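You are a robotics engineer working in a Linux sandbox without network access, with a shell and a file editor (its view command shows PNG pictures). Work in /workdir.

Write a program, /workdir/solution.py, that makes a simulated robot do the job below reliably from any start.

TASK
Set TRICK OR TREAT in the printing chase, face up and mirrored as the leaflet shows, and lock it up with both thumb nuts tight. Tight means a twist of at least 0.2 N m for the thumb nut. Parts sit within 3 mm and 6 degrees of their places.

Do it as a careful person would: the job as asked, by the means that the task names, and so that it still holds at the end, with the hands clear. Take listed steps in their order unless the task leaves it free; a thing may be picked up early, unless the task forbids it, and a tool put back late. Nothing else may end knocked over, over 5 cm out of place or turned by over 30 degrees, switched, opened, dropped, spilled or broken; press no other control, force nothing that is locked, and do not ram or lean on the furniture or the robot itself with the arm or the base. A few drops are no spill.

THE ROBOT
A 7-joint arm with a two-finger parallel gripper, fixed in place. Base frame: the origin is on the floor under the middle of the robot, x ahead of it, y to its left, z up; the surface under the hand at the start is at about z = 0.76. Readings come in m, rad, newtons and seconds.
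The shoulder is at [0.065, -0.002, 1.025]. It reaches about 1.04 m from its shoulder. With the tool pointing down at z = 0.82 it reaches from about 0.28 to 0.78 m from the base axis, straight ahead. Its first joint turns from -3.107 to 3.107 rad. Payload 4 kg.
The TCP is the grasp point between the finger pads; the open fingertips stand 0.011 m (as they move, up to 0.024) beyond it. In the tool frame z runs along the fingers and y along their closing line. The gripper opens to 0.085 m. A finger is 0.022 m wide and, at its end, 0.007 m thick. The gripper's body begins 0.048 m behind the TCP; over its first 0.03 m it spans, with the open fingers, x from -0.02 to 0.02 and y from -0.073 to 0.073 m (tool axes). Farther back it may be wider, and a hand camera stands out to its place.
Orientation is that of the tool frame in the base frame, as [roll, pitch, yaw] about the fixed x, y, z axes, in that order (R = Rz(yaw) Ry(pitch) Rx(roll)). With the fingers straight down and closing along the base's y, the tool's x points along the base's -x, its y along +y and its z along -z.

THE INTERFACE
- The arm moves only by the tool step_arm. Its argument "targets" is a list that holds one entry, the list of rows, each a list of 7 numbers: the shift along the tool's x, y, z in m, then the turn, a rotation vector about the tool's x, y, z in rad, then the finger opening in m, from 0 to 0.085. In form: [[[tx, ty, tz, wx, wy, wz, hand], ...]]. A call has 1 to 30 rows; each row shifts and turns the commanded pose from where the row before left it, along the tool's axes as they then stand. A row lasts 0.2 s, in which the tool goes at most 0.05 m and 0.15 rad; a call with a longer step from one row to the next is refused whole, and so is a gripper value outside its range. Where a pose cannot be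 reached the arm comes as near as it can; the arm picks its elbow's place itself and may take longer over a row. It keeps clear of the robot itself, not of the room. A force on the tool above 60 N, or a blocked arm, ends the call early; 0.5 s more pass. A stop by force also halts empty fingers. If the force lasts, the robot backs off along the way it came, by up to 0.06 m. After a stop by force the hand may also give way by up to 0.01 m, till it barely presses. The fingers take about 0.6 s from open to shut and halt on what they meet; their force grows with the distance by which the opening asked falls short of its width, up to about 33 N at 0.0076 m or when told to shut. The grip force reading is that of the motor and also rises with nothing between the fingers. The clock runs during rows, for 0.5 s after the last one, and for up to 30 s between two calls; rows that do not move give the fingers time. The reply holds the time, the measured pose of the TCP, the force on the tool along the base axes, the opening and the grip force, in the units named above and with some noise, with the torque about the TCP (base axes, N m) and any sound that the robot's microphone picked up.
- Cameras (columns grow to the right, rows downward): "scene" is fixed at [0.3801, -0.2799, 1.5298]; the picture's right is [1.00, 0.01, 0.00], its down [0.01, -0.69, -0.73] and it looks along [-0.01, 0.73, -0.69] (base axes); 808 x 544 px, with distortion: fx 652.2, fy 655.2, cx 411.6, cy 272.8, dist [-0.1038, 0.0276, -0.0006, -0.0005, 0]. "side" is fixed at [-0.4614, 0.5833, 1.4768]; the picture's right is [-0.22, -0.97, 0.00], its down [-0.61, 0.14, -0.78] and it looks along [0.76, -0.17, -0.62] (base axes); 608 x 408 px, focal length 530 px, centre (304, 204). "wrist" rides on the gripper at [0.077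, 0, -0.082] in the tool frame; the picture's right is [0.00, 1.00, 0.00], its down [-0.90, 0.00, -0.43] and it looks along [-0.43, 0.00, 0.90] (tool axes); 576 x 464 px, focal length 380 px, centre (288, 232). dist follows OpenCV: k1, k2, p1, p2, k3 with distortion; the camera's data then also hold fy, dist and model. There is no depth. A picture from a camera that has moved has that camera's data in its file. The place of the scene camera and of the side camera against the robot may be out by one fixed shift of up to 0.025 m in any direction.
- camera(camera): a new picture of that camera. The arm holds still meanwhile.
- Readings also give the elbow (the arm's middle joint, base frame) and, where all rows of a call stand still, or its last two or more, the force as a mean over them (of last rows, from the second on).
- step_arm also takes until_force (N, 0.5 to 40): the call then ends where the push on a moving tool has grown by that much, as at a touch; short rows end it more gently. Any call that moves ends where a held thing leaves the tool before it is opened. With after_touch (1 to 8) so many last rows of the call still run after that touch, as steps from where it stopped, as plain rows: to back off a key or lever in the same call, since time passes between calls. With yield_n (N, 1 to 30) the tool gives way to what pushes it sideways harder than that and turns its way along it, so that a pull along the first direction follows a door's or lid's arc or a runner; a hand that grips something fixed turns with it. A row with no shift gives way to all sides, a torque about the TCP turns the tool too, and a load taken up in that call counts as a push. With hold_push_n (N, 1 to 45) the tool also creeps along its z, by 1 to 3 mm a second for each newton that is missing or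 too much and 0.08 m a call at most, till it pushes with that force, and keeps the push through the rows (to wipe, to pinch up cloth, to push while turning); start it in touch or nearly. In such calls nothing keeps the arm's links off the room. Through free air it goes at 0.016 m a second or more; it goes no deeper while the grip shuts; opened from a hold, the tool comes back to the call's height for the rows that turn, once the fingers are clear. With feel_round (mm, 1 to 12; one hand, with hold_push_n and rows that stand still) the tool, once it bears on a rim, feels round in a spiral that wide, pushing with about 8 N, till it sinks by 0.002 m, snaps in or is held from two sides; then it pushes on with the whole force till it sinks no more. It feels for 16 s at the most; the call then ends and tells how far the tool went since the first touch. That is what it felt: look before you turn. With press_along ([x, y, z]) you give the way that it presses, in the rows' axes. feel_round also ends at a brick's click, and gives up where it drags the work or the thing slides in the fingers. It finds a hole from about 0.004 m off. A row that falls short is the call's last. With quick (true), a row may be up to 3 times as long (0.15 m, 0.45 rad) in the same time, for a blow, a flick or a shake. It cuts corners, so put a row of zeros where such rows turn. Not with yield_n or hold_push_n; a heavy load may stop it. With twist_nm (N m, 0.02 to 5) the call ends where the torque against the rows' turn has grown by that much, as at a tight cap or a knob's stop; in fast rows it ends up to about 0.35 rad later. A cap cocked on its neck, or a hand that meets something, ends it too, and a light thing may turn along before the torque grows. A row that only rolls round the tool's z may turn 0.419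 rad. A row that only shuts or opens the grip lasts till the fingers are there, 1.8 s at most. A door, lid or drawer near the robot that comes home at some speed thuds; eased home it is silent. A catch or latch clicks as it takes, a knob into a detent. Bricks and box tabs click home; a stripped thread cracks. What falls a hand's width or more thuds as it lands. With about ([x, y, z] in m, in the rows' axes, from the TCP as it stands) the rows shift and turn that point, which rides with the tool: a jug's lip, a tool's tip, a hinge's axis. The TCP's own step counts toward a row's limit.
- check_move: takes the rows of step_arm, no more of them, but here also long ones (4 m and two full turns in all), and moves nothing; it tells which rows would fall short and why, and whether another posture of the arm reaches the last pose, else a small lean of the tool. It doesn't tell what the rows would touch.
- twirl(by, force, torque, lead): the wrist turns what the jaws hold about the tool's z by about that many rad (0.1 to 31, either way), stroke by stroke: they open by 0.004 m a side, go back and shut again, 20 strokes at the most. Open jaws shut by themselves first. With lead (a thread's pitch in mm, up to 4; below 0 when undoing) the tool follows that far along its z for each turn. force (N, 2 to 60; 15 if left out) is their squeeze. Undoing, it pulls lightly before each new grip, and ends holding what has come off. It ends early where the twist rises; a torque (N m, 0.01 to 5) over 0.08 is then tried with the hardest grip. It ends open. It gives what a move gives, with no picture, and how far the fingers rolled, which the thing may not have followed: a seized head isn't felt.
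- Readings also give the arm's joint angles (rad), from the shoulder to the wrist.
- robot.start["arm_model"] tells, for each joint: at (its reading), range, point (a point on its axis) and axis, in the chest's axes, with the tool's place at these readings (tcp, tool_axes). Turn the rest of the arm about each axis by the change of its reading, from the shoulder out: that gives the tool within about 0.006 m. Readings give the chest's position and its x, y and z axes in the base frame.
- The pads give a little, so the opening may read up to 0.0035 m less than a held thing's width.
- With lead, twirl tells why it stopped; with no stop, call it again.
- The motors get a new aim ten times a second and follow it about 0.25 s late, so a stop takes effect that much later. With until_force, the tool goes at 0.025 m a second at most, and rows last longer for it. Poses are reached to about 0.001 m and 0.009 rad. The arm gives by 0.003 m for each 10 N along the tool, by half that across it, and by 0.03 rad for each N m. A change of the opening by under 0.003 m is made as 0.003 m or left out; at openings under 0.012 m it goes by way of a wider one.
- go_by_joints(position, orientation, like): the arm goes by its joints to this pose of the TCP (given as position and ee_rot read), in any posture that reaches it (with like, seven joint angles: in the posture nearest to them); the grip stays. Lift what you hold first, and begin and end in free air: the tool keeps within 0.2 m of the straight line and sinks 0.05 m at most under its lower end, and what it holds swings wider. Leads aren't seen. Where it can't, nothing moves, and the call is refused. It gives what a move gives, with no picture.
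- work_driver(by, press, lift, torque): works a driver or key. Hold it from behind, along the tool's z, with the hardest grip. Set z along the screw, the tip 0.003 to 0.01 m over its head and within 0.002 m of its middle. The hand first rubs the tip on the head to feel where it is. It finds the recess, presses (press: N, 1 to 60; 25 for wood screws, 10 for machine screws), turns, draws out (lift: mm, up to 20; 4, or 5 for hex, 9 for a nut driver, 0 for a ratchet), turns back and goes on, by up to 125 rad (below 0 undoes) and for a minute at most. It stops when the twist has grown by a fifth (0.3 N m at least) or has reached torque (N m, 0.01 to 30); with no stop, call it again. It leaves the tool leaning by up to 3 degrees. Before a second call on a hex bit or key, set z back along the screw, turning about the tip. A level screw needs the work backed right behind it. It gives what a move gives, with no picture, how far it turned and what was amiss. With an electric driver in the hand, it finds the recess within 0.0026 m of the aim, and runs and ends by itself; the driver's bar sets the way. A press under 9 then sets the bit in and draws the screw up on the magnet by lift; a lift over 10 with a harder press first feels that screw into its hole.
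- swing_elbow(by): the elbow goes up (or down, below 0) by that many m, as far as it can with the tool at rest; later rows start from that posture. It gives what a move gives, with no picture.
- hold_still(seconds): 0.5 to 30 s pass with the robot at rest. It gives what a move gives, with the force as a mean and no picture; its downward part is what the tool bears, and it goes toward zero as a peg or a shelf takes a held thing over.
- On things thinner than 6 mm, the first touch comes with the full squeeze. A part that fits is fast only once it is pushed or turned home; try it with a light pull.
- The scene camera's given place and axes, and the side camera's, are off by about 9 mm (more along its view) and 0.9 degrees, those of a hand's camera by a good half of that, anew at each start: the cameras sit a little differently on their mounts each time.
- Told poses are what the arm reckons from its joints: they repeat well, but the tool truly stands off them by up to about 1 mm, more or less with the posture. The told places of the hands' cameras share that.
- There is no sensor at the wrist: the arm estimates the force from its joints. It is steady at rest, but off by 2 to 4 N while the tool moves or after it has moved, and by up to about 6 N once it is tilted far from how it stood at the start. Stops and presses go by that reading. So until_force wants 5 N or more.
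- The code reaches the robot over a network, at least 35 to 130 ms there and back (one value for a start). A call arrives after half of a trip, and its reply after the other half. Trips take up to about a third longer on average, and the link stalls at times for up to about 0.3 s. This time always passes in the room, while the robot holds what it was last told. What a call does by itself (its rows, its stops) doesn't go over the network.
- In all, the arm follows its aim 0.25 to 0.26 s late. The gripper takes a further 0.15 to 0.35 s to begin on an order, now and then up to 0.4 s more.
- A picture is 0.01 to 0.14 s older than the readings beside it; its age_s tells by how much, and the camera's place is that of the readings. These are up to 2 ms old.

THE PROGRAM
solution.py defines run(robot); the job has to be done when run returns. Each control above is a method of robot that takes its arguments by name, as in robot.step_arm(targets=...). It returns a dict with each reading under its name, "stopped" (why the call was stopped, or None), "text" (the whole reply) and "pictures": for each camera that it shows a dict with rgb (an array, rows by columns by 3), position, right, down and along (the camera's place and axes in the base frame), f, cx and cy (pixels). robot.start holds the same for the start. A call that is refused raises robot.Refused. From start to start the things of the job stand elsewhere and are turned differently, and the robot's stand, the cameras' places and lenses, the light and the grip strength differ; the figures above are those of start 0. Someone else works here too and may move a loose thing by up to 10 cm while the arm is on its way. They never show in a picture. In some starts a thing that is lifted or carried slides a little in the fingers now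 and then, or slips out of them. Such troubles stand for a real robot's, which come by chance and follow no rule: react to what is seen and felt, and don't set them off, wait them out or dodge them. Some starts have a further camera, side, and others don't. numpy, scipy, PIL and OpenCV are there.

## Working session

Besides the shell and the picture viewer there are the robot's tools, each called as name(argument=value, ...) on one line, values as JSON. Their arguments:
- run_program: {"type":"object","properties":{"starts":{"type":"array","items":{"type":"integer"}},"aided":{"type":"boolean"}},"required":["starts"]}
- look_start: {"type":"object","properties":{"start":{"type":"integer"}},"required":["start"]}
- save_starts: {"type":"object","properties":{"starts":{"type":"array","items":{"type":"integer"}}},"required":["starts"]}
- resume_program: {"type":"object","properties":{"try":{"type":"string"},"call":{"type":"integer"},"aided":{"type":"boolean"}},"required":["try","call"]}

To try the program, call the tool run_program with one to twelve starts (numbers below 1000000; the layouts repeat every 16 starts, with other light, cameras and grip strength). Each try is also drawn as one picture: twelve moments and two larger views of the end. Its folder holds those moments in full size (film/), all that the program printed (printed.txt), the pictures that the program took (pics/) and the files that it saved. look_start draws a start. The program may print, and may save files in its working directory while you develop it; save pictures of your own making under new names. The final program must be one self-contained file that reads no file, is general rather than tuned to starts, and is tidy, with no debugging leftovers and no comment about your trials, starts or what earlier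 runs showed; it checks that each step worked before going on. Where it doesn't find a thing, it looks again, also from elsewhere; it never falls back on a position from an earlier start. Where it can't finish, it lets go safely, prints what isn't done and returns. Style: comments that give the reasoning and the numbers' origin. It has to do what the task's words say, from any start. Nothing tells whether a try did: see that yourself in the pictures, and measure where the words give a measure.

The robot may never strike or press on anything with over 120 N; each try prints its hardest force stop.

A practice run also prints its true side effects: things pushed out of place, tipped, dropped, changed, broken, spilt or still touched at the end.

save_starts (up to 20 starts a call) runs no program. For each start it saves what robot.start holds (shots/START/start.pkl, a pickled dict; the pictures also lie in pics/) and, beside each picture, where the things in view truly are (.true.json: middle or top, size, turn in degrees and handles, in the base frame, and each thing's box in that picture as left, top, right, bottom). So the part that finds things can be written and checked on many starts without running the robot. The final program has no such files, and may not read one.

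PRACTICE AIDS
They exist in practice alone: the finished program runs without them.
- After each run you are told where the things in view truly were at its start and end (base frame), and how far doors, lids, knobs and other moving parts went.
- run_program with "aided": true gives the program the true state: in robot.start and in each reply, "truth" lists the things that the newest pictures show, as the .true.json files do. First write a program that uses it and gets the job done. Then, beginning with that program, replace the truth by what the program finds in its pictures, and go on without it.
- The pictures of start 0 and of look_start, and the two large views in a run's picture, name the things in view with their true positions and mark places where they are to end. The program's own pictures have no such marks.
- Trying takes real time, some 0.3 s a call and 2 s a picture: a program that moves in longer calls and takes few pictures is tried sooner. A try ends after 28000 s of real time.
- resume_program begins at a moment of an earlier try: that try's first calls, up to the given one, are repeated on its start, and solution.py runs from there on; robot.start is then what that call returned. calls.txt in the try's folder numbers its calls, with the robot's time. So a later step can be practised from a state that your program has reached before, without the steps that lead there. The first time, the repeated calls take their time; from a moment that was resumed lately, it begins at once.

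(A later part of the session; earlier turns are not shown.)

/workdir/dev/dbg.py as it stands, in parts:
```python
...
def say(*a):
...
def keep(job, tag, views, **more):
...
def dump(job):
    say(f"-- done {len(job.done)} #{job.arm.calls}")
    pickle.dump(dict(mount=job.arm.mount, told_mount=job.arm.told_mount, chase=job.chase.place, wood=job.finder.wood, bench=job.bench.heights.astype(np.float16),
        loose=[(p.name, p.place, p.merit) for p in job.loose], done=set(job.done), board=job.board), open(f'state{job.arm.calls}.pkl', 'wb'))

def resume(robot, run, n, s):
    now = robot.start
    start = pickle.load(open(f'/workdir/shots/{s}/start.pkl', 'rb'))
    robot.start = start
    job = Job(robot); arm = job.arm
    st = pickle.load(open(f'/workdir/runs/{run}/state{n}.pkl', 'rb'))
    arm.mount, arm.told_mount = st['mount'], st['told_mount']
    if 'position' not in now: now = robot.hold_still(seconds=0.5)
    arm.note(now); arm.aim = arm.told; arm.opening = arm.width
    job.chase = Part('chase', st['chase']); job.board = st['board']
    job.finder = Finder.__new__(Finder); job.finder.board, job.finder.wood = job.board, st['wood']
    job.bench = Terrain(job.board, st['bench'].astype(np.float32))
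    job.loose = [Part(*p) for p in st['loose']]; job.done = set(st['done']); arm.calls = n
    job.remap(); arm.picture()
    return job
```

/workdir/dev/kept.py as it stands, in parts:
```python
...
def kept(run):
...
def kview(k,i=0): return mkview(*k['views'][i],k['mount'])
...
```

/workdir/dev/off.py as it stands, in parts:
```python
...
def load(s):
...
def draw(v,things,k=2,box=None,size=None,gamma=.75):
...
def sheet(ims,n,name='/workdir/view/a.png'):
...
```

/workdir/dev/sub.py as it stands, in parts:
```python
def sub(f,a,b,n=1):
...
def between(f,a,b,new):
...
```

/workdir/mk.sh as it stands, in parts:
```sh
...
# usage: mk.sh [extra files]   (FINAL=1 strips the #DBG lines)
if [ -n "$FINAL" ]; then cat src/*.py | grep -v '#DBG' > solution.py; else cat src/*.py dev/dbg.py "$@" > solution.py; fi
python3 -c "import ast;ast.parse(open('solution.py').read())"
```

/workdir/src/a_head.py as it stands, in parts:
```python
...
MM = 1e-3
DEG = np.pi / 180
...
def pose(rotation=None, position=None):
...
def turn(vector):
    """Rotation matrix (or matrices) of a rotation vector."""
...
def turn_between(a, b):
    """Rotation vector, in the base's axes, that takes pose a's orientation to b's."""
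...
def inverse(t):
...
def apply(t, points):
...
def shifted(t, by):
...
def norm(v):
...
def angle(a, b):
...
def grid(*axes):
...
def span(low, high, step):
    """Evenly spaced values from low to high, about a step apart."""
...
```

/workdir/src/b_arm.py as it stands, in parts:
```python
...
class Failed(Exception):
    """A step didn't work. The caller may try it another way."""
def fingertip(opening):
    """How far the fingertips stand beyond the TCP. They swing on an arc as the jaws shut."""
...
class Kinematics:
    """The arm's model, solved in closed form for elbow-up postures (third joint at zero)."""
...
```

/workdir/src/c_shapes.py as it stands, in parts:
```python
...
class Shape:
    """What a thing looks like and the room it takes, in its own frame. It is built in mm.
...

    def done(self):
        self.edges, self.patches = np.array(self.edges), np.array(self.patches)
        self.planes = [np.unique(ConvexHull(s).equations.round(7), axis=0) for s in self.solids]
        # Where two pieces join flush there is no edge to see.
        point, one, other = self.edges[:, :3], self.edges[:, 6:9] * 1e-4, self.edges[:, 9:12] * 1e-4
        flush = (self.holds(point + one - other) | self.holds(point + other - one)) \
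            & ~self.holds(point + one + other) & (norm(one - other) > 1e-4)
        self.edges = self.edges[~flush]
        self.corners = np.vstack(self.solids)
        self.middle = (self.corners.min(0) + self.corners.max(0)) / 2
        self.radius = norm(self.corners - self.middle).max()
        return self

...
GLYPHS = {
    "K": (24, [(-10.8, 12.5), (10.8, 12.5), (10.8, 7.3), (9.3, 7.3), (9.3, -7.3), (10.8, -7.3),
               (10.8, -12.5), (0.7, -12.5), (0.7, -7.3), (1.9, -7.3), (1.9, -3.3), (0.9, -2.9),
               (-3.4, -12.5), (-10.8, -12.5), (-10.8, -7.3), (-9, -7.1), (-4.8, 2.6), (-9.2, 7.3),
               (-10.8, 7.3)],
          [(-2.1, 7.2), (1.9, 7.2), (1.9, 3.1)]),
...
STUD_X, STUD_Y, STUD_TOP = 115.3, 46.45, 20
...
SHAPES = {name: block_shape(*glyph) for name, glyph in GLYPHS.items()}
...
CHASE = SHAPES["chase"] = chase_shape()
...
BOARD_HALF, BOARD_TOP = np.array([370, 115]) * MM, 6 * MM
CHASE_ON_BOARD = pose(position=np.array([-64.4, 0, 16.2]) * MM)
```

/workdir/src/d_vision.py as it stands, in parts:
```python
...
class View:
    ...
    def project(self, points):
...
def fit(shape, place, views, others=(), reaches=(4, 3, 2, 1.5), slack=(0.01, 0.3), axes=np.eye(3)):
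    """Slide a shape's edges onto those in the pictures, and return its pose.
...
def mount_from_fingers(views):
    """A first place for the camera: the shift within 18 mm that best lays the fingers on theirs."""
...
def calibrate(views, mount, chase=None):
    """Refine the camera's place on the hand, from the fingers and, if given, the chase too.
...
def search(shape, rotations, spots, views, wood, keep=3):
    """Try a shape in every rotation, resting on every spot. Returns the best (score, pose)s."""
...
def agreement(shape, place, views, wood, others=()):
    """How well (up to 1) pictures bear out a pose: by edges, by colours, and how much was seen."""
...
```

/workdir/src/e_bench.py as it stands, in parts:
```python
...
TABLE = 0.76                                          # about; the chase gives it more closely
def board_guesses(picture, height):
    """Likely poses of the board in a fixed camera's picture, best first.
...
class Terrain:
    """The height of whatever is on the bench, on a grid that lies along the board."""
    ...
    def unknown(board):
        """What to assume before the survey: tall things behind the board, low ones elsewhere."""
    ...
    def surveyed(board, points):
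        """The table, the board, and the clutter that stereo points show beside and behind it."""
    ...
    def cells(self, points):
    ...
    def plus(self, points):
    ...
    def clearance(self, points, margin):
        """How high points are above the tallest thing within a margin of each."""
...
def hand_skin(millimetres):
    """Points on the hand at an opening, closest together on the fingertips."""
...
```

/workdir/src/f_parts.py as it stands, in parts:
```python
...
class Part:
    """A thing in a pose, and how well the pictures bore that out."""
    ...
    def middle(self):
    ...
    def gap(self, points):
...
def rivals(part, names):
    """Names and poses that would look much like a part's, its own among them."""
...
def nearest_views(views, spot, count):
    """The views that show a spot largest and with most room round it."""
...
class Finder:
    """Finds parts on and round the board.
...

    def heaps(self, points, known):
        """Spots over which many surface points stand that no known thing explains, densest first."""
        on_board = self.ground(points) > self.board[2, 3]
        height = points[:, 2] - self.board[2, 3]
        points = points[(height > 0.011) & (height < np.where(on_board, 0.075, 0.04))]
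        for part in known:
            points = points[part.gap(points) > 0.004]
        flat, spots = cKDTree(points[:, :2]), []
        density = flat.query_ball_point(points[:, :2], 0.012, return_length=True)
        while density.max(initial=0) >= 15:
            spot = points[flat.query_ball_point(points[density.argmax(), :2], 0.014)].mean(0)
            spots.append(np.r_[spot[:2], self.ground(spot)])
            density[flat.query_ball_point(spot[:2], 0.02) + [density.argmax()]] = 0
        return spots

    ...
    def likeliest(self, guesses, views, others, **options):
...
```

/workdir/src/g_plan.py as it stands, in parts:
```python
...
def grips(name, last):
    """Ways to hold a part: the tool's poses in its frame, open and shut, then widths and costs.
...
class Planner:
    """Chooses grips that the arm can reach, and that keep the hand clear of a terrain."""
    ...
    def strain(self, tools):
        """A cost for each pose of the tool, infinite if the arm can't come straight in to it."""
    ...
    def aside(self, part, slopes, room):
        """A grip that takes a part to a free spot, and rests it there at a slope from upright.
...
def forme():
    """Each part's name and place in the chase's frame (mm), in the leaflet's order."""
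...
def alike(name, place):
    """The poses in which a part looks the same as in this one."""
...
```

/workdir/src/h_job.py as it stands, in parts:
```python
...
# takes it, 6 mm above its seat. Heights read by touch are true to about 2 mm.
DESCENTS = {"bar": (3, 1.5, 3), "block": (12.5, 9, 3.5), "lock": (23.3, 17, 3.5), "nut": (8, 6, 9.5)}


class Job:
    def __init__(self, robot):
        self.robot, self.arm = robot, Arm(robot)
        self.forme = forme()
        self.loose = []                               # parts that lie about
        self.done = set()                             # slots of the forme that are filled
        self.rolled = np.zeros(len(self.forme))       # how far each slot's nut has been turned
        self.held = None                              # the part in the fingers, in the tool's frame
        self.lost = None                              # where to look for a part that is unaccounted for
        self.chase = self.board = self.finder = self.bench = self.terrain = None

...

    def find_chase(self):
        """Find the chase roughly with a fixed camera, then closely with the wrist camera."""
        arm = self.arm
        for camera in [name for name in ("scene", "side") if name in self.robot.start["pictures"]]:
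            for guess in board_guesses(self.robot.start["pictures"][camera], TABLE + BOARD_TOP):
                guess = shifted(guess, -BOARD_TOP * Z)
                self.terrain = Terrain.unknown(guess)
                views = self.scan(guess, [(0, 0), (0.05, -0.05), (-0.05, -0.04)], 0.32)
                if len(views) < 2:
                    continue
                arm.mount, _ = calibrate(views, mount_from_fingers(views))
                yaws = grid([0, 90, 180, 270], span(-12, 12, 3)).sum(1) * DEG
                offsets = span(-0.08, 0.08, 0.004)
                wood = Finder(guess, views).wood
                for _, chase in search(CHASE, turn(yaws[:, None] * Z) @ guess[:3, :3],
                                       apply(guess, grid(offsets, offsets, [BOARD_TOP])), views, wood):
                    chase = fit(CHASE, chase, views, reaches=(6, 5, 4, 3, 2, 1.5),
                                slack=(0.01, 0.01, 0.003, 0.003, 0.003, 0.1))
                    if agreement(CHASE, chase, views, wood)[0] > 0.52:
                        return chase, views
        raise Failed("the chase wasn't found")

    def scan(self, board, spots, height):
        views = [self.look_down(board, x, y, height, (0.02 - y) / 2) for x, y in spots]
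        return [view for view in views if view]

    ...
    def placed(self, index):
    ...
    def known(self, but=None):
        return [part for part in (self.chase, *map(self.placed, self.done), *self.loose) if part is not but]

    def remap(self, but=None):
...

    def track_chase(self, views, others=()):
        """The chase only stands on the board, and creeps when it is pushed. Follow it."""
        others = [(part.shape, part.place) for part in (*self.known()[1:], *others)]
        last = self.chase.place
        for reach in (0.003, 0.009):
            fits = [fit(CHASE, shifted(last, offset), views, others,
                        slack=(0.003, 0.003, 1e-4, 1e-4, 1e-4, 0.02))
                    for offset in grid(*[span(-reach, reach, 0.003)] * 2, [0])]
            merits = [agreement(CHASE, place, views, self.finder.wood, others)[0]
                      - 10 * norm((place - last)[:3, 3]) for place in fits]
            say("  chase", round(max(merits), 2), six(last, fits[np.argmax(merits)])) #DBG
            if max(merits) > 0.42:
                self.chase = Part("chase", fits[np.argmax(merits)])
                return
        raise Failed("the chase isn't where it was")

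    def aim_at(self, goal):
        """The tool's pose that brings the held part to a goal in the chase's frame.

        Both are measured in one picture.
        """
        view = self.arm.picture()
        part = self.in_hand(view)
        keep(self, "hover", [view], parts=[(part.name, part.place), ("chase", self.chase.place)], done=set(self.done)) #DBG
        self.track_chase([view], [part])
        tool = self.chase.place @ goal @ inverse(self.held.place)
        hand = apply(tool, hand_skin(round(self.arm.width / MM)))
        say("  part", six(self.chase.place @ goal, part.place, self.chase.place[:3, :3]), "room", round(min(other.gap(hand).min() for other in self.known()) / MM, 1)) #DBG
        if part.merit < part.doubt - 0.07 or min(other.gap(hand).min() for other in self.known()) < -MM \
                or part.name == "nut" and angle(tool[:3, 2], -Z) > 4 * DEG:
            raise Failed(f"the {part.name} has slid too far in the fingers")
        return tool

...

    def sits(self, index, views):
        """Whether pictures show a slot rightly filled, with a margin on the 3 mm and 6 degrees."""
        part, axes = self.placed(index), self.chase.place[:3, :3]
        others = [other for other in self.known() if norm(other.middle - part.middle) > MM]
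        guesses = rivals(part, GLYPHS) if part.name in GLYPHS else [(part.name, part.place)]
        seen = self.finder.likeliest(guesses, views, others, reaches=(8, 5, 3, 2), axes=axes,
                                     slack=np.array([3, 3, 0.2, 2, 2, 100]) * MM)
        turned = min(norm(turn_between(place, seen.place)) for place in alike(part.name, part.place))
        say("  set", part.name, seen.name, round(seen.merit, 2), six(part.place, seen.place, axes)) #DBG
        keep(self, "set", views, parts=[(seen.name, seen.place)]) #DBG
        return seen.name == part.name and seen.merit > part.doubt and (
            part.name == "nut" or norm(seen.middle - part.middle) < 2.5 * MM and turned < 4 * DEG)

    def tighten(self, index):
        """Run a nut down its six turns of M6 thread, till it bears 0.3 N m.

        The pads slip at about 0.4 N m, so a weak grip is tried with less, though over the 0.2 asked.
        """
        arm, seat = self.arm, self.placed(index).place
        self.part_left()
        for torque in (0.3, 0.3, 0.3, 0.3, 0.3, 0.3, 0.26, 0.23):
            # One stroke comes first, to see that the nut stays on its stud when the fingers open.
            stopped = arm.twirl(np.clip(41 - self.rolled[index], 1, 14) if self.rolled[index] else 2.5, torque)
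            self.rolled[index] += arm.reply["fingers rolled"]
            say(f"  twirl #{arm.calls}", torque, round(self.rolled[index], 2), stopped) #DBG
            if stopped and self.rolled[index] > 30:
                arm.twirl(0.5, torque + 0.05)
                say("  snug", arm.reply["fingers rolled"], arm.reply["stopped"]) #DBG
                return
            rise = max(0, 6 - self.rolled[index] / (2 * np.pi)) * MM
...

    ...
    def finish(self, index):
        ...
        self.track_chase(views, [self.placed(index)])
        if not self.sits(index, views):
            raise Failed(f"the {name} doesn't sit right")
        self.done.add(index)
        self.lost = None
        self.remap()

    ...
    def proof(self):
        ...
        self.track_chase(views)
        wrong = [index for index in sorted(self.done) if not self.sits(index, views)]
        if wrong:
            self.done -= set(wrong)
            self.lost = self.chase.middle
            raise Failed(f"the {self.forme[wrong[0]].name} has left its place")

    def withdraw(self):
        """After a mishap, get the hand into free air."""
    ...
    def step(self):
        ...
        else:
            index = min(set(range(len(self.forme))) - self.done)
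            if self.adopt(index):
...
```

```bash
cd /workdir && export OMP_NUM_THREADS=1 OPENCV_FOR_THREADS_NUM=1; cat dev/sub.py; cat > /tmp/e.py <<'E'
exec(open('dev/sub.py').read())
sub('src/c_shapes.py','''    def done(self):
''','''    def add(self, other, place):
        """Take in another shape, in a pose."""
        for mine, rows in ((self.edges, other.edges), (self.patches, other.patches)):
            ways = rows[:, 3:-1].reshape(len(rows), -1, 3) @ place[:3, :3].T
            mine += list(np.c_[apply(place, rows[:, :3]), ways.reshape(len(rows), -1), rows[:, -1]])
        self.solids += [apply(place, solid) for solid in other.solids]
        return self

    def done(self):
''')
E
python3 /tmp/e.py
cat > /tmp/v.py <<'E'
exec(open('dev/kept.py').read().split("if __name__")[0])
for run in sys.argv[1:]:
    A=kept('runs/'+run); F=forme()
    # proof pictures: 'set' entries with 3 views
    meas={}; chase=None; out=[]
    for i,k in enumerate(A):
        if k['tag']=='hover' and k['parts'][0][0] in('lock',):
            if not meas or new:
                P=[a for a in A[:i] if a['tag']=='set' and len(a['views'])>1][-16:]
                V=[kview(P[0],j) for j in range(len(P[0]['views']))]
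                c0=fit(CHASE,k['parts'][1][1],V,[(SHAPES[a['parts'][0][0]],a['parts'][0][1]) for a in P],slack=(.003,.003,1e-4,1e-4,1e-4,.02))
                meas=[(a['parts'][0][0],inverse(c0)@a['parts'][0][1]) for a in P]; new=False
                t=time.time(); S=Shape(0).add(CHASE,np.eye(4))
                for n,p in meas: S.add(SHAPES[n],p)
                S.done(); print('built',time.time()-t,len(S.edges))
                wood=Finder(c0@inverse(CHASE_ON_BOARD),V).wood
            v=kview(k); oth=[(SHAPES['lock'],k['parts'][0][1])]
            six=lambda a,b:np.r_[(b-a)[:3,3]@a[:3,:3]/MM,turn_between(a,b)[2]/DEG]
            def at_studs(c): return (apply(inverse(c0),apply(c,[STUD_X*MM,0,0.02]))/MM-[STUD_X,0,20]).round(2)
            t=time.time()
            a=fit(CHASE,c0,[v],oth+[(SHAPES[n],c0@p) for n,p in meas],slack=(.003,.003,1e-4,1e-4,1e-4,.02))
            b=fit(S,c0,[v],oth,slack=(.003,.003,1e-4,1e-4,1e-4,.02)); dt=time.time()-t
            c=fit(S,c0,[v],oth,slack=(.003,.003,1e-3,1e-4,1e-4,.02))
            ms=[round(agreement(S,fit(S,shifted(c0,c0[:3,0]*d*MM),[v],oth,slack=(.003,.003,1e-4,1e-4,1e-4,.02)),[v],wood,oth)[0],2) for d in(-6,-3,0,3,6)]
            print(run,at_studs(a),at_studs(b),at_studs(c),*ms,round(dt,2))
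        elif k['tag']=='set' and len(k['views'])>1: new=True
E
python3 /tmp/v.py 021_start31 021_start34 020_start22 020_start25 020_start27 020_start20
```

```text
def sub(f,a,b,n=1):
    s=open(f).read(); assert a in s,(f,a); open(f,'w').write(s.replace(a,b) if n==0 else s.replace(a,b,n))
def between(f,a,b,new):
    s=open(f).read(); i=s.index(a); j=s.index(b,i) if b else len(s); open(f,'w').write(s[:i]+new+s[j:])
built 0.013643264770507812 2469
021_start31 [0.4  0.48 0.06] [-0.15  0.42  0.19] [-0.18  0.41  0.37] 0.34 0.36 0.74 0.37 0.31 0.07
021_start31 [-0.31  0.52 -0.07] [0.22 0.31 0.25] [0.18 0.29 0.46] 0.33 0.35 0.74 0.36 0.34 0.07
built 0.012990713119506836 2423
021_start31 [0.76 0.33 0.01] [0.18 0.43 0.09] [0.16 0.42 0.21] 0.34 0.36 0.75 0.37 0.32 0.07
021_start31 [ 0.94  0.29 -0.06] [0.13 0.22 0.22] [0.09 0.2  0.5 ] 0.33 0.33 0.72 0.35 0.32 0.07
built 0.012671470642089844 2472
021_start31 [0.06 0.65 0.07] [0.06 0.54 0.19] [0.03 0.51 0.38] 0.33 0.35 0.73 0.37 0.32 0.07
021_start31 [0.51 0.86 0.09] [0.05 0.66 0.34] [0.01 0.61 0.67] 0.31 0.33 0.72 0.35 0.32 0.07
built 0.012717247009277344 2421
021_start31 [ 0.54  0.42 -0.05] [0.2  0.44 0.09] [0.18 0.43 0.24] 0.33 0.36 0.74 0.37 0.31 0.07
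021_start31 [ 0.71  0.25 -0.02] [0.23 0.32 0.19] [0.18 0.29 0.58] 0.3 0.33 0.71 0.35 0.3 0.07
built 0.012696504592895508 2423
021_start31 [0.75 0.31 0.07] [0.24 0.31 0.22] [0.21 0.3  0.42] 0.32 0.36 0.75 0.36 0.31 0.07
021_start31 [0.11 0.55 0.05] [0.11 0.5  0.2 ] [0.09 0.48 0.35] 0.33 0.35 0.75 0.36 0.31 0.07
built 0.012941837310791016 2422
021_start31 [ 0.39  0.58 -0.05] [0.13 0.42 0.26] [0.1  0.38 0.55] 0.33 0.34 0.73 0.38 0.31 0.07
021_start31 [0.33 0.57 0.07] [0.26 0.46 0.24] [0.23 0.44 0.44] 0.33 0.35 0.74 0.37 0.33 0.07
built 0.01299738883972168 2448
021_start31 [ 0.37  0.48 -0.05] [-0.04  0.33  0.23] [-0.07  0.32  0.45] 0.34 0.37 0.73 0.37 0.31 0.07
021_start31 [0.47 0.31 0.09] [-0.18  0.25  0.34] [-0.22  0.23  0.62] 0.34 0.35 0.73 0.35 0.31 0.07
built 0.013140201568603516 2498
021_start34 [-0.06  0.36 -0.01] [-0.4   0.3   0.07] [-0.41  0.29  0.14] 0.32 0.4 0.76 0.38 0.33 0.07
021_start34 [ 0.42  0.44 -0.04] [0.14 0.28 0.11] [0.12 0.27 0.23] 0.33 0.35 0.75 0.36 0.34 0.07
built 0.013710260391235352 2461
020_start22 [0.31 0.19 0.03] [-0.09  0.15  0.15] [-0.12  0.17  0.32] 0.3 0.36 0.76 0.34 0.28 0.07
020_start22 [ 0.43 -0.07  0.07] [0.24 0.04 0.25] [0.2  0.05 0.47] 0.29 0.34 0.76 0.33 0.29 0.06
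020_start22 [0.44 0.07 0.03] [0.17 0.07 0.2 ] [0.12 0.08 0.41] 0.3 0.35 0.76 0.35 0.3 0.07
020_start22 [ 0.16 -0.02  0.06] [-0.02  0.    0.21] [-0.06  0.03  0.46] 0.29 0.34 0.75 0.33 0.28 0.07
020_start22 [ 0.61  0.09 -0.05] [0.28 0.05 0.24] [0.22 0.04 0.54] 0.28 0.33 0.75 0.34 0.28 0.07
built 0.012902498245239258 2420
020_start22 [ 0.11 -0.11  0.05] [-0.17 -0.02  0.2 ] [-0.19 -0.01  0.44] 0.31 0.35 0.76 0.35 0.29 0.07
020_start22 [ 0.04 -0.1   0.02] [-0.15  0.05  0.21] [-0.17  0.04  0.44] 0.31 0.34 0.76 0.35 0.3 0.07
020_start22 [ 0.07 -0.02 -0.02] [-0.18  0.18  0.2 ] [-0.21  0.17  0.38] 0.31 0.34 0.77 0.35 0.3 0.07
020_start22 [ 0.11 -0.01 -0.1 ] [-0.06  0.19  0.05] [-0.06  0.18  0.11] 0.31 0.35 0.78 0.36 0.32 0.07
020_start22 [-0.08 -0.15 -0.07] [-0.34 -0.03  0.13] [-0.36 -0.04  0.23] 0.31 0.34 0.78 0.34 0.31 0.07
built 0.012800455093383789 2444
020_start22 [0.44 0.17 0.07] [0.16 0.02 0.2 ] [0.13 0.03 0.39] 0.3 0.36 0.76 0.34 0.3 0.07
020_start22 [ 0.47  0.   -0.04] [0.04 0.19 0.36] [-0.    0.19  0.65] 0.29 0.34 0.75 0.33 0.29 0.07
built 0.013277292251586914 2485
020_start25 [ 0.04 -0.31  0.  ] [-0.12 -0.08  0.14] [-0.15 -0.07  0.31] 0.3 0.35 0.79 0.35 0.31 0.07
020_start25 [ 0.01 -0.2  -0.09] [-0.09  0.    0.07] [-0.1  -0.    0.13] 0.29 0.35 0.76 0.35 0.3 0.07
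020_start25 [ 0.3  -0.31 -0.04] [ 0.01 -0.09  0.16] [-0.03 -0.08  0.33] 0.3 0.35 0.76 0.34 0.32 0.07
020_start25 [ 0.19 -0.04 -0.06] [-0.01  0.14  0.13] [-0.04  0.15  0.26] 0.3 0.35 0.76 0.35 0.3 0.07
built 0.015755653381347656 2454
020_start27 [-0.6  -0.51  0.02] [-0.63 -0.32  0.08] [-0.51 -0.33  0.49] 0.27 0.71 0.76 0.45 0.23 0.07
020_start27 [-0.37 -0.68  0.01] [-0.39 -0.49  0.03] [-0.25 -0.49  0.61] 0.26 0.49 0.67 0.4 0.23 0.07
built 0.01397705078125 2454
020_start20 [ 0.31 -0.02  0.07] [-0.11 -0.01  0.16] [-0.13 -0.02  0.34] 0.32 0.37 0.76 0.38 0.31 0.08
020_start20 [ 0.47 -0.05 -0.05] [-0.06 -0.02  0.06] [-0.06 -0.02  0.12] 0.32 0.36 0.76 0.37 0.32 0.07
```

```bash
cd /workdir && export OMP_NUM_THREADS=1 OPENCV_FOR_THREADS_NUM=1; cat > /tmp/e.py <<'E'
exec(open('dev/sub.py').read())
f='src/h_job.py'
sub(f,'''        self.done = set()                             # slots of the forme that are filled
''','''        self.done = {}                                # the filled slots' parts, in the chase's frame
''')
between(f,'    def find_chase(self):','    def scan(self','''    def find_chase(self):
        """Find the chase roughly with a fixed camera, then closely with the wrist camera."""
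        arm, pictures = self.arm, self.robot.start["pictures"]
        for camera in [name for name in ("scene", "side") if name in pictures]:
            for guess in board_guesses(pictures[camera], TABLE + BOARD_TOP):
                board = shifted(guess, -BOARD_TOP * Z)
                self.terrain = Terrain.unknown(board)
                views = self.scan(board, OVERVIEW, 0.32)
                if len(views) > 1:
                    arm.mount, _ = calibrate(views, mount_from_fingers(views))
                    yaws = grid([0, 90, 180, 270], span(-12, 12, 3)).sum(1)
                    chase = Finder(board, views).chase(CHASE, guess, yaws, 0.08, views)
                    if chase is not None:
                        return chase, views
        raise Failed("the chase wasn't found")

''')
sub(f,'''

class Job:''','''# Spots round the chase from above which all of it is in view, even if it is 10 cm out.
OVERVIEW = ((0, 0), (0.05, -0.05), (-0.05, -0.04))


class Job:''')
sub(f,'''        return [part for part in (self.chase, *map(self.placed, self.done), *self.loose) if part is not but]
''','''        filled = [Part(part.name, self.chase.place @ part.place) for part in self.done.values()]
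        return [part for part in (self.chase, *filled, *self.loose) if part is not but]

    def enter(self, index, part):
        self.done[index] = Part(part.name, inverse(self.chase.place) @ part.place)
''')
between(f,'    def track_chase(self','    def aim_at(','''    def track_chase(self, views, others=()):
        """The chase only stands on the board, and creeps when it is pushed. Follow it.

        The type in it is fitted with it, since it hides the chase's edges and has sharper ones.
        """
        whole, last = Shape(0).add(CHASE, np.eye(4)), self.chase.place
        for part in self.done.values():
            whole.add(part.shape, part.place)
        whole.done()
        others = [(part.shape, part.place) for part in (*self.loose, *others)]
        for reach in (0.003, 0.009):
            fits = [fit(whole, shifted(last, offset), views, others, slack=ON_THE_BOARD)
                    for offset in grid(*[span(-reach, reach, 0.003)] * 2, [0])]
            merits = [agreement(whole, place, views, self.finder.wood, others)[0]
                      - 10 * norm((place - last)[:3, 3]) for place in fits]
            say("  chase", round(max(merits), 2), six(last, fits[np.argmax(merits)])) #DBG
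            if max(merits) > 0.42:
                self.chase = Part("chase", fits[np.argmax(merits)])
                return
        stand = shifted(pose(last[:3, :3], apply(last, CHASE.middle * [1, 1, 0])), -0.01 * Z)
        self.withdraw()
        found = self.finder.chase(whole, stand, span(-30, 30, 3), 0.12, self.scan(stand, OVERVIEW, 0.32))
        if found is not None:
            say("  regained", six(last, found)) #DBG
            self.chase = Part("chase", shifted(found, (last - found)[2, 3] * Z))
        raise Failed("the chase isn't where it was")

''')
sub(f,'''DESCENTS = {''','''DESCENTS = {''')
between(f,'    def sits(self','    def tighten(','''    def check(self, index, views):
        """Tick a slot off if pictures show it rightly filled, well inside 3 mm and 6 degrees."""
        self.done.pop(index, None)
        part, axes = self.placed(index), self.chase.place[:3, :3]
        guesses = rivals(part, GLYPHS) if part.name in GLYPHS else [(part.name, part.place)]
        seen = self.finder.likeliest(guesses, views, self.known(), reaches=(8, 5, 3, 2), axes=axes,
                                     slack=np.array([3, 3, 0.2, 2, 2, 100]) * MM)
        turned = min(norm(turn_between(place, seen.place)) for place in alike(part.name, part.place))
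        say("  set", part.name, seen.name, round(seen.merit, 2), six(part.place, seen.place, axes)) #DBG
        keep(self, "set", views, parts=[(seen.name, seen.place)]) #DBG
        if seen.name == part.name and seen.merit > part.doubt and (
                part.name == "nut" or norm(seen.middle - part.middle) < 2.5 * MM and turned < 4 * DEG):
            self.enter(index, seen)
        return index in self.done

''')
sub(f,'''        if not self.sits(index, views):
            raise Failed(f"the {name} doesn't sit right")
        self.done.add(index)
''','''        if not self.check(index, views):
            raise Failed(f"the {name} doesn't sit right")
''')
sub(f,'''                self.done.add(index)
''','''                self.enter(index, part)
''')
sub(f,'''        wrong = [index for index in sorted(self.done) if not self.sits(index, views)]
        if wrong:
            self.done -= set(wrong)
''','''        # From here the chase's own edges show, so the parts can be measured against it afresh.
        others = [(part.shape, part.place) for part in self.known()[1:]]
        self.chase = Part("chase", fit(CHASE, self.chase.place, views, others, slack=ON_THE_BOARD))
        wrong = [index for index in sorted(self.done) if not self.check(index, views)]
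        if wrong:
''')
sub(f,'min(set(range(len(self.forme))) - self.done)','min(set(range(len(self.forme))) - set(self.done))')
sub(f,'done=set(self.done)','done={k: p.place for k, p in self.done.items()}')
sub(f,'''# Spots round the chase''','''# How far (m, rad) the chase may be from a guess. It stays flat on the board.
ON_THE_BOARD = (0.003, 0.003, 1e-5, 1e-5, 1e-5, 0.02)
# Spots round the chase''')
sub('src/f_parts.py','''    def heaps(self''','''    def chase(self, shape, stand, yaws, reach, views):
        """The pose of the chase (a shape, with or without type) near a pose on the board, or None."""
        offsets = span(-reach, reach, 0.004)
        for _, place in search(shape, turn(np.outer(yaws, DEG * Z)) @ stand[:3, :3],
                               apply(stand, grid(offsets, offsets, [0])), views, self.wood):
            place = fit(shape, place, views, reaches=(6, 5, 4, 3, 2, 1.5),
                        slack=(0.01, 0.01, 0.003, 0.003, 0.003, 0.1))
            if agreement(shape, place, views, self.wood)[0] > 0.52:
                return place
        return None

    def heaps(self''')
sub('dev/dbg.py','done=set(job.done)','done={k: p.place for k, p in job.done.items()}')
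sub('dev/dbg.py',"job.done = set(st['done'])","job.done = {k: Part(job.forme[k].name, st['done'][k] if isinstance(st['done'], dict) else job.forme[k].place) for k in st['done']}")
E
python3 /tmp/e.py; cat src/e_bench.py; grep -n "self.done" src/h_job.py | cut -c1-140
```

```text
# ---------------------------------------------------------------------------------- the bench

TABLE = 0.76                                          # about; the chase gives it more closely


def board_guesses(picture, height):
    """Likely poses of the board in a fixed camera's picture, best first.

    Seen from above it is a light oblong on a black top, with the darker chase in its middle.
    """
    cell = 0.008
    across = span(-1.2, 1.2, cell)
    places = grid(across, across, [height])
    local = (places - picture["position"]) @ np.array(
        [picture["right"], picture["down"], picture["along"]]).T
    flat = local[:, :2] / np.maximum(local[:, 2:], 1e-3)
    off = np.sum(flat ** 2, 1, keepdims=True)
    k1, k2 = picture.get("dist", [0, 0])[:2]
    pixels = flat * (1 + k1 * off + k2 * off ** 2) * [picture["f"], picture.get("fy", picture["f"])]
    pixels = np.where(off < 1, pixels + [picture["cx"], picture["cy"]], -9)
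    light = np.log(picture["rgb"][..., 0].astype(np.float32) + 10)
    top = sample(np.dstack([light, np.ones_like(light)]), pixels.reshape(len(across), -1, 2))
    window = span(-0.48, 0.48, cell)
    found = []
    for yaw in span(0, 175, 5) * DEG:
        u, v = (grid(window, window) @ turn(yaw * Z)[:2, :2]).T.reshape(2, len(window), -1)

        def mean(x, y, half_x, half_y):
            mask = ((abs(u - x) < half_x) & (abs(v - y) < half_y)).astype(np.float32)
            total, seen = np.moveaxis(cv2.filter2D(top, -1, mask / mask.sum()), 2, 0)
            return np.where(seen > 0.2, total / np.maximum(seen, 0.2), np.nan)

        chase, score = mean(0, 0, 0.07, 0.07), 1
        for side in (1, -1):
            flank = mean(side * 0.16, 0, 0.08, 0.09)
            end = mean(side * 0.3, 0, 0.06, 0.09) - mean(side * 0.42, 0, 0.04, 0.09)
            score = score * np.clip(flank - chase, 0, 0.5) \
                * np.clip(mean(0, side * 0.095, 0.07, 0.012) - chase, 0.02, 0.3) \
                * np.clip(flank - mean(0, side * 0.13, 0.3, 0.012), 0.1, 1) \
                * np.nan_to_num(np.clip(end, 0.1, 1.3), nan=0.5)
        score = np.nan_to_num(score).ravel() * (abs(norm(places[:, :2]) - 0.6) < 0.3)
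        place = places[score.argmax()]
        behind = turn(yaw * Z)[:, 1] @ place > 0          # the board's y points away from the robot
        found.append((score.max(), pose(turn((yaw if behind else yaw + np.pi) * Z), place)))
    guesses = []
    for _, guess in sorted(found, key=lambda item: -item[0]):
        if all(norm((guess - other)[:3, 3]) > 0.1 for other in guesses):
            guesses.append(guess)
    return guesses[:3]


class Terrain:
    """The height of whatever is on the bench, on a grid that lies along the board."""
    CELL = 0.0015
    LOW, HIGH = np.array([-0.75, -0.35]), np.array([0.75, 0.45])

    def __init__(self, board, heights=None):
        self.board, self.back = board, inverse(board)
        size = np.ceil((self.HIGH - self.LOW) / self.CELL).astype(int)
        self.heights = np.full(size, -1, np.float32) if heights is None else heights
        self.grown = {}

    @staticmethod
    def unknown(board):
        """What to assume before the survey: tall things behind the board, low ones elsewhere."""
        terrain = Terrain(board)
        terrain.heights[:] = np.where(terrain.places()[..., 1] > 0.22, 0.32, 0.1)
        return terrain

    @staticmethod
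    def surveyed(board, points):
        """The table, the board, and the clutter that stereo points show beside and behind it."""
        terrain = Terrain(board)
        x, y = np.moveaxis(terrain.places(), 2, 0)
        terrain.heights[:] = 0
        local = apply(terrain.back, points)
        points = points[(np.abs(local[:, :2]) > BOARD_HALF + 0.006).any(1)
                        & (local[:, 1] > -BOARD_HALF[1]) & (local[:, 2] > 0.005)]
        # False matches come as small specks; real things are 25 mm across at least.
        links = cKDTree(points).query_pairs(0.003, output_type="ndarray")
        count, label = sparse.csgraph.connected_components(
            sparse.coo_matrix((np.ones(len(links)), links.T), (len(points),) * 2), directed=False)
        points = points[np.bincount(label, minlength=count)[label] > 250]
        heights = cv2.morphologyEx(terrain.plus(points).heights, cv2.MORPH_CLOSE, np.ones((13, 3)))
        # Stereo only shows the foot of a tall thing. Take each to rise backwards as steeply as the
        # leaflet does (62 degrees), and take the unseen outskirts to be cluttered too.
        foot = np.where(heights > 0.028, heights - 2 * y, -0.4)
        slope = np.minimum(np.maximum.accumulate(foot, axis=1) + 2 * y, 0.3)
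        terrain.heights[:] = np.maximum.reduce([
            heights, slope, 0.1 * (abs(x) > 0.58),
            BOARD_TOP * ((abs(x) < BOARD_HALF[0]) & (abs(y) < BOARD_HALF[1]))])
        return terrain

    def cells(self, points):
        local = apply(self.back, points)
        index = ((local[..., :2] - self.LOW) / self.CELL).astype(int)
        return (np.clip(index[..., 0], 0, self.heights.shape[0] - 1),
                np.clip(index[..., 1], 0, self.heights.shape[1] - 1)), local[..., 2]

    def places(self):
        """The cells' middles in the board's frame."""
        return self.LOW + (np.stack(np.indices(self.heights.shape), -1) + 0.5) * self.CELL

    def plus(self, points):
        heights = self.heights.copy()
        np.maximum.at(heights, *self.cells(points))
        return Terrain(self.board, heights)

    def clearance(self, points, margin):
        """How high points are above the tallest thing within a margin of each."""
        if margin not in self.grown:
            size = 2 * int(round(margin / self.CELL)) + 1
            self.grown[margin] = cv2.dilate(
                self.heights, cv2.getStructuringElement(cv2.MORPH_ELLIPSE, (size, size)))
        index, height = self.cells(points)
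        return height - self.grown[margin][index]


@functools.cache
def hand_skin(millimetres):
    """Points on the hand at an opening, closest together on the fingertips."""
    steps = np.array([3, 3, 5, 5, 9, 9, 11, 15, 12, 10, 12]) * MM
    points = [box_skin(*box, step) for box, step in zip(hand_boxes(millimetres * MM), steps)]
    points[7][:, :2] *= np.minimum(1, 0.045 / (norm(points[7][:, :2]) + 1e-9))[:, None]  # it's round
    return np.vstack(points)


def carried(poses, points):
    """Points of the tool frame, at each of several poses."""
    return points @ poses[:, :3, :3].transpose(0, 2, 1) + poses[:, None, :3, 3]


def camera_poses(eye, target):
    """Camera poses at an eye that look at a target, rolled all the way round."""
    along = unit(target - eye)
    first = swing_onto(Z, along)
    return [pose(first @ turn(roll * Z), eye) for roll in span(0, 345, 15) * DEG]


18:        self.done = {}                                # the filled slots' parts, in the chase's frame
131:        filled = [Part(part.name, self.chase.place @ part.place) for part in self.done.values()]
135:        self.done[index] = Part(part.name, inverse(self.chase.place) @ part.place)
297:        for part in self.done.values():
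325:        keep(self, "hover", [view], parts=[(part.name, part.place), ("chase", self.chase.place)], done={k: p.place for k, p in self.done
362:        self.done.pop(index, None)
373:        return index in self.done
459:        wrong = [index for index in sorted(self.done) if not self.check(index, views)]
484:            index = min(set(range(len(self.forme))) - set(self.done))
504:                if len(self.done) == len(self.forme):
508:                mishaps.append((len(self.done), str(failure)))
```

```bash
cd /workdir && export OMP_NUM_THREADS=1 OPENCV_FOR_THREADS_NUM=1; cat > /tmp/v.py <<'E'
exec(open('dev/off.py').read())
s=30
V,m,C=load(s); board=C@inverse(CHASE_ON_BOARD)
P=np.load(f'data/p{s}.npy'); parts=[Part(*p) for p in pickle.load(open(f'data/f{s}.pkl','rb'))]
for p in parts: print(p.name,round(p.merit,2),round(p.lean/DEG),(apply(inverse(board),p.middle)/MM).round(),norm(p.middle[:2]).round(2),(board[:3,:3].T@p.place[:3,:3])[:,[0,2]].T.round(2).tolist())
T=[p for p in parts if p.name=='T' and p.lean>.2]
T=T[0] if T else None
ims=[draw(v,[(T.shape,T.place)],size=400,box=np.r_[v.project(T.middle)-70,140,140],k=400/140) for v in nearest_views(V,T.middle,5)]
for p in parts: P=P[p.gap(P)>.009]
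t=Terrain.surveyed(board,P).plus(np.vstack([p.crust for p in parts]))
(i,j),_=t.cells(T.middle); h=t.heights[i-50:i+50,j-50:j+50].T[::-1]
ims.append(cv2.resize(cv2.applyColorMap(np.clip(h/.05*255,0,255).astype(np.uint8),cv2.COLORMAP_JET),(400,400),interpolation=0))
sheet(ims,3)
E
python3 /tmp/v.py
```

```text
T 0.86 0 [103. -29.  17.] 0.6 [[-0.96, -0.28, 0.0], [0.0, -0.0, 1.0]]
bat 0.83 0 [-127.  -70.   17.] 0.59 [[-0.93, -0.36, 0.0], [0.0, -0.0, 1.0]]
lock 0.75 0 [-162.    8.   19.] 0.68 [[-0.47, 0.88, -0.0], [-0.0, -0.0, 1.0]]
R 0.77 0 [192.  17.  17.] 0.65 [[0.57, 0.82, -0.0], [0.0, -0.0, 1.0]]
C 0.83 2 [-365.  -10.   17.] 0.76 [[0.84, -0.54, -0.01], [0.02, 0.02, 1.0]]
T 0.74 22 [-358.  130.   14.] 0.87 [[-0.3, -0.88, 0.38], [0.12, 0.36, 0.92]]
T 0.83 1 [-237.   97.   17.] 0.79 [[0.77, 0.64, 0.01], [-0.0, -0.01, 1.0]]
K 0.75 1 [  83. -104.   17.] 0.52 [[-0.36, 0.93, -0.02], [0.0, 0.02, 1.0]]
I 0.75 16 [-100.  126.   14.] 0.77 [[-1.0, 0.07, 0.0], [0.02, 0.28, 0.96]]
pumpkin 0.8 0 [267.  66.  17.] 0.72 [[0.9, -0.43, 0.0], [-0.0, 0.0, 1.0]]
R 0.81 0 [-269.  -34.   17.] 0.69 [[0.63, -0.77, 0.0], [-0.0, 0.0, 1.0]]
R 0.78 0 [-301.  -90.   17.] 0.66 [[-0.38, 0.92, 0.0], [0.0, -0.0, 1.0]]
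E 0.81 0 [395.  69.  10.] 0.76 [[-0.49, 0.87, -0.0], [-0.0, 0.0, 1.0]]
bar 0.86 8 [380. -36.  13.] 0.66 [[0.46, 0.88, -0.08], [0.13, 0.02, 0.99]]
O 0.85 1 [319. 107.  17.] 0.77 [[-0.91, -0.42, -0.01], [-0.0, -0.02, 1.0]]
nut 0.81 5 [  -4. -111.   19.] 0.52 [[0.71, 0.71, 0.04], [0.02, -0.08, 1.0]]
bar 0.9 1 [ 168. -112.   14.] 0.52 [[-1.0, -0.08, -0.0], [-0.01, 0.01, 1.0]]
nut 0.82 0 [319.  44.  19.] 0.71 [[0.75, 0.66, -0.0], [0.0, -0.0, 1.0]]
A 0.83 74 [115. 133.  13.] 0.76 [[0.05, 0.28, -0.96], [0.18, 0.94, 0.28]]
```

View /workdir/view/a.png

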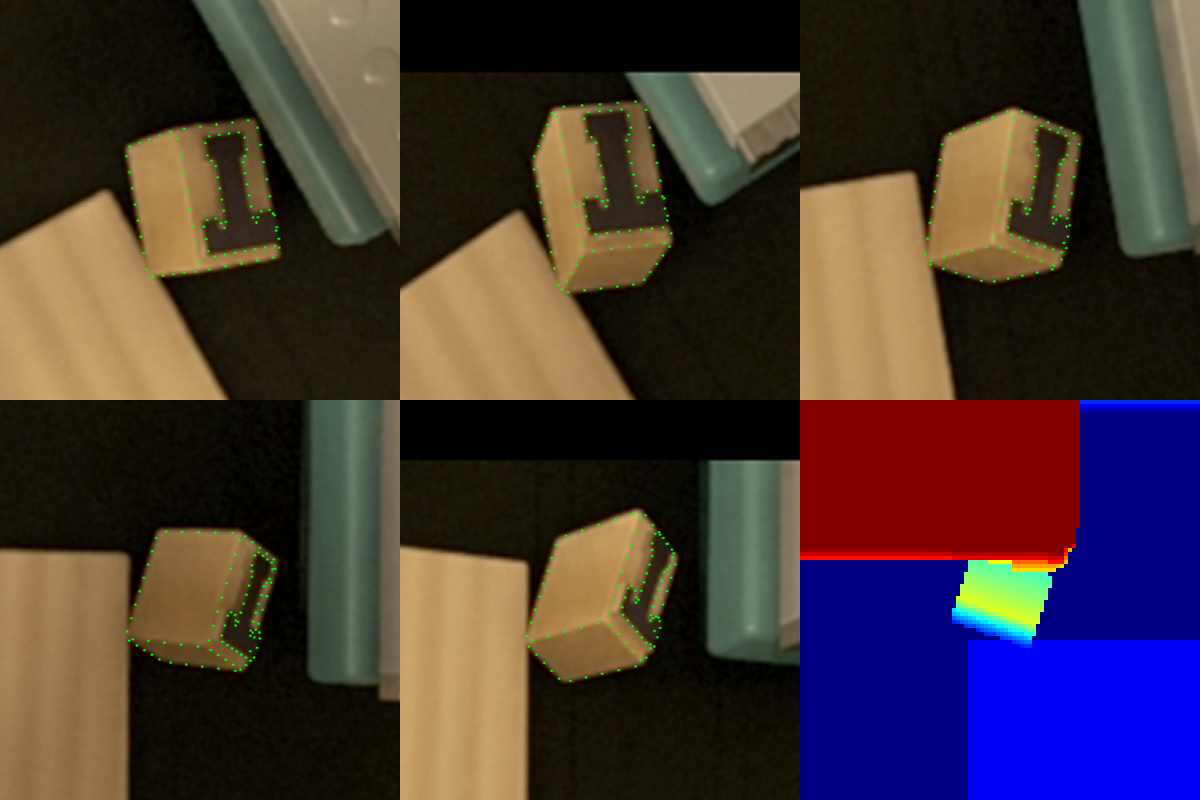

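```bash
cd /workdir && export OMP_NUM_THREADS=1 OPENCV_FOR_THREADS_NUM=1; cat > /tmp/e.py <<'E'
exec(open('dev/sub.py').read())
sub('src/e_bench.py','''        """How high points are above the tallest thing within a margin of each."""
        if margin not in self.grown:
            size = 2 * int(round(margin / self.CELL)) + 1
            self.grown[margin] = cv2.dilate(
''','''        """How high points are above the tallest thing within a margin (which may be < 0) of each."""
        if margin not in self.grown:
            size = 2 * int(round(abs(margin) / self.CELL)) + 1
            self.grown[margin] = (cv2.dilate if margin > 0 else cv2.erode)(
''')
E
python3 /tmp/e.py; cat > /tmp/v.py <<'E'
exec(open('dev/off.py').read())
K=Kinematics(pickle.load(open('shots/0/start.pkl','rb')))
s=30
V,m,C=load(s); board=C@inverse(CHASE_ON_BOARD)
P=np.load(f'data/p{s}.npy'); parts=[Part(*p) for p in pickle.load(open(f'data/f{s}.pkl','rb'))]
T=[p for p in parts if p.name=='T' and p.lean>.2][0]
for p in parts: P=P[p.gap(P)>.009]
L=apply(inverse(board),P)/MM; L=L[(abs(L[:,0]+365)<35)&(L[:,1]>120)&(L[:,1]<175)&(L[:,2]>5)]
H=np.histogram2d(L[:,2],L[:,1],[np.arange(6,70,4),np.arange(126,170,2)])[0].astype(int); print(np.arange(126,168,2)); 
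for z,r in list(zip(np.arange(6,70,4),H))[::-1]: print(z,r)
print((apply(inverse(board),apply(T.place,T.shape.corners))/MM).round())
t=Terrain.surveyed(board,P)
for room in ((2.5,1.5),(2.5,0),(2.5,-1.5),(2.5,-3),(2.5,-4.5)):
    pl=Planner(K,t).aside(T,(0,),np.array(room)*MM)
    if pl:
        tool=T.place@pl.approach; tips=apply(tool,grid([-.011,.011],[-pl.opening/2-.007,pl.opening/2+.007],[fingertip(pl.opening)]))
        print(room,pl.width,angle(tool[:3,2],-Z)/DEG,(apply(inverse(board),tips)/MM).round().tolist())
    else: print(room,None)
E
python3 /tmp/v.py
```

```text
[126 128 130 132 134 136 138 140 142 144 146 148 150 152 154 156 158 160 162 164 166]
62 [0 0 0 0 0 0 0 0 0 0 0 0 0 0 0 0 0 0 0 0 0]
58 [0 0 0 0 0 0 0 0 0 0 0 0 0 0 0 0 0 0 0 0 0]
54 [0 0 0 0 0 0 0 0 0 0 0 0 0 0 0 2 1 1 1 1 0]
50 [ 0  0  0  0  0  0  0  0  0  0  0  0 22 55 58 36 29 30 24 25 20]
46 [  0   0   0   0   0   0   0   0   0   0   4 139  65   9  10   4   3   4   0   0   0]
42 [  0   0   0   0   0   0   0   0   0  54 321 417 192  39  12   0   0   0   0   0   0]
38 [  0   0   0   0   0   0   0   0   0   6  83 116  26  20   9   5   0   0   2   8   7]
34 [ 0  0  0  0  0  0  0  0  2  5 50 21 18  9  8  5  4  0  0  0  0]
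30 [  0   0   0   0   0   0   0  43 127  96 241  47  15  11   5   2   0   0   0   0   0]
26 [0 0 0 0 0 0 0 0 4 4 0 0 0 0 0 0 0 0 0 0 0]
22 [ 0  0  0  0  0  0  0  0  0 13  3  0  0  0  0  0  0  0  0  0  0]
18 [0 0 0 0 0 0 0 0 0 0 0 0 0 0 0 0 0 0 0 0 0]
14 [0 0 0 0 0 0 0 0 0 0 0 0 0 0 0 0 0 0 0 0 0]
10 [0 0 0 0 0 0 0 0 0 0 0 0 0 0 0 0 0 0 0 0 0]
6 [0 0 0 0 0 0 0 0 0 0 0 0 0 0 0 0 0 0 0 0 0]
[[-370.  140.    0.]
 [-376.  122.    8.]
 [-348.  113.    8.]
 [-342.  130.    0.]
 [-368.  148.   20.]
 [-374.  130.   28.]
 [-345.  120.   28.]
 [-339.  138.   20.]]
(2.5, 1.5) None
(2.5, 0) None
(2.5, -1.5) None
(2.5, -3) None
(2.5, -4.5) 0.03 34.46537607972272 [[-383.0, 130.0, 13.0], [-336.0, 121.0, 3.0], [-377.0, 148.0, 25.0], [-330.0, 139.0, 15.0]]
```

```bash
cd /workdir && export OMP_NUM_THREADS=1 OPENCV_FOR_THREADS_NUM=1; cat >> /tmp/v.py <<'E'
print()
for room in ((6,4.5),(4,3),(2.5,1.5),(2.5,0),(2.5,-1.5),(2.5,-3),(2.5,-4.5)):
    pl=Planner(K,t).aside(T,(90,-90),np.array(room)*MM)
    if pl:
        tool=T.place@pl.approach; tips=apply(tool,grid([-.011,.011],[-pl.opening/2-.007,pl.opening/2+.007],[fingertip(pl.opening)]))
        print(room,pl.width,angle(tool[:3,2],-Z)/DEG,(apply(inverse(board),tips)/MM).round().tolist())
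    else: print(room,None)
# why do grips fail
A,Hd,W,Cs=grips('T',False); Pn=Planner(K,t); st=Pn.strain(T.place@A); ok=np.isfinite(st); print(len(A),ok.sum())
res=[]
for k in np.flatnonzero(ok):
    tool=T.place@A[k]; sk=apply(tool,hand_skin(round(W[k]/MM+5))); c=t.clearance(sk,0); i=c.argmin()
    res.append((round(c[i]/MM,1),round(W[k]/MM),round(angle(tool[:3,2],-Z)/DEG),round(angle(Hd[k][:3,2],-Z)/DEG),(apply(inverse(board),sk[i])/MM).round().tolist(),(hand_skin(round(W[k]/MM+5))[i]/MM).round().tolist()))
for r in sorted(res)[::-1][:12]: print(r)
E
python3 /tmp/v.py | tail -22
```

```text
(2.5, -4.5) 0.03 34.46537607972272 [[-383.0, 130.0, 13.0], [-336.0, 121.0, 3.0], [-377.0, 148.0, 25.0], [-330.0, 139.0, 15.0]]

(6, 4.5) None
(4, 3) 0.03 56.13863487373638 [[-385.0, 129.0, 12.0], [-335.0, 118.0, 9.0], [-381.0, 141.0, 30.0], [-331.0, 129.0, 27.0]]
(2.5, 1.5) 0.03 56.13863487373638 [[-383.0, 132.0, 10.0], [-335.0, 121.0, 7.0], [-379.0, 143.0, 28.0], [-331.0, 132.0, 25.0]]
(2.5, 0) 0.03 50.20766577027589 [[-384.0, 129.0, 8.0], [-336.0, 117.0, 4.0], [-379.0, 142.0, 25.0], [-332.0, 131.0, 21.0]]
(2.5, -1.5) 0.03 50.20766577027589 [[-383.0, 131.0, 6.0], [-336.0, 120.0, 2.0], [-379.0, 144.0, 23.0], [-331.0, 133.0, 19.0]]
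(2.5, -3) 0.03 50.20766577027589 [[-383.0, 131.0, 6.0], [-336.0, 120.0, 2.0], [-379.0, 144.0, 23.0], [-331.0, 133.0, 19.0]]
(2.5, -4.5) 0.03 50.20766577027589 [[-383.0, 131.0, 6.0], [-336.0, 120.0, 2.0], [-379.0, 144.0, 23.0], [-331.0, 133.0, 19.0]]
29596 726
(np.float64(11.9), 30, 50, 72, [-337.0, 113.0, 18.0], [-11.0, 24.0, 14.0])
(np.float64(10.9), 30, 56, 78, [-337.0, 113.0, 17.0], [-11.0, 24.0, 14.0])
(np.float64(7.9), 30, 44, 66, [-337.0, 113.0, 14.0], [11.0, -24.0, 17.0])
(np.float64(7.9), 30, 44, 66, [-337.0, 113.0, 14.0], [-11.0, 24.0, 17.0])
(np.float64(6.9), 30, 50, 72, [-337.0, 113.0, 13.0], [-11.0, 24.0, 17.0])
(np.float64(6.9), 30, 50, 72, [-337.0, 113.0, 13.0], [-11.0, 24.0, 14.0])
(np.float64(5.9), 30, 56, 78, [-337.0, 113.0, 12.0], [-11.0, 24.0, 17.0])
(np.float64(5.9), 30, 56, 78, [-337.0, 113.0, 12.0], [-11.0, 24.0, 14.0])
(np.float64(3.2), 30, 51, 72, [-335.0, 124.0, 3.0], [-11.0, 24.0, 23.0])
(np.float64(3.1), 30, 57, 78, [-328.0, 114.0, 9.0], [-11.0, 32.0, 11.0])
(np.float64(2.0), 30, 50, 72, [-374.0, -8.0, 2.0], [105.0, -18.0, -72.0])
(np.float64(1.9), 30, 50, 72, [-337.0, 113.0, 8.0], [-11.0, 24.0, 17.0])
```

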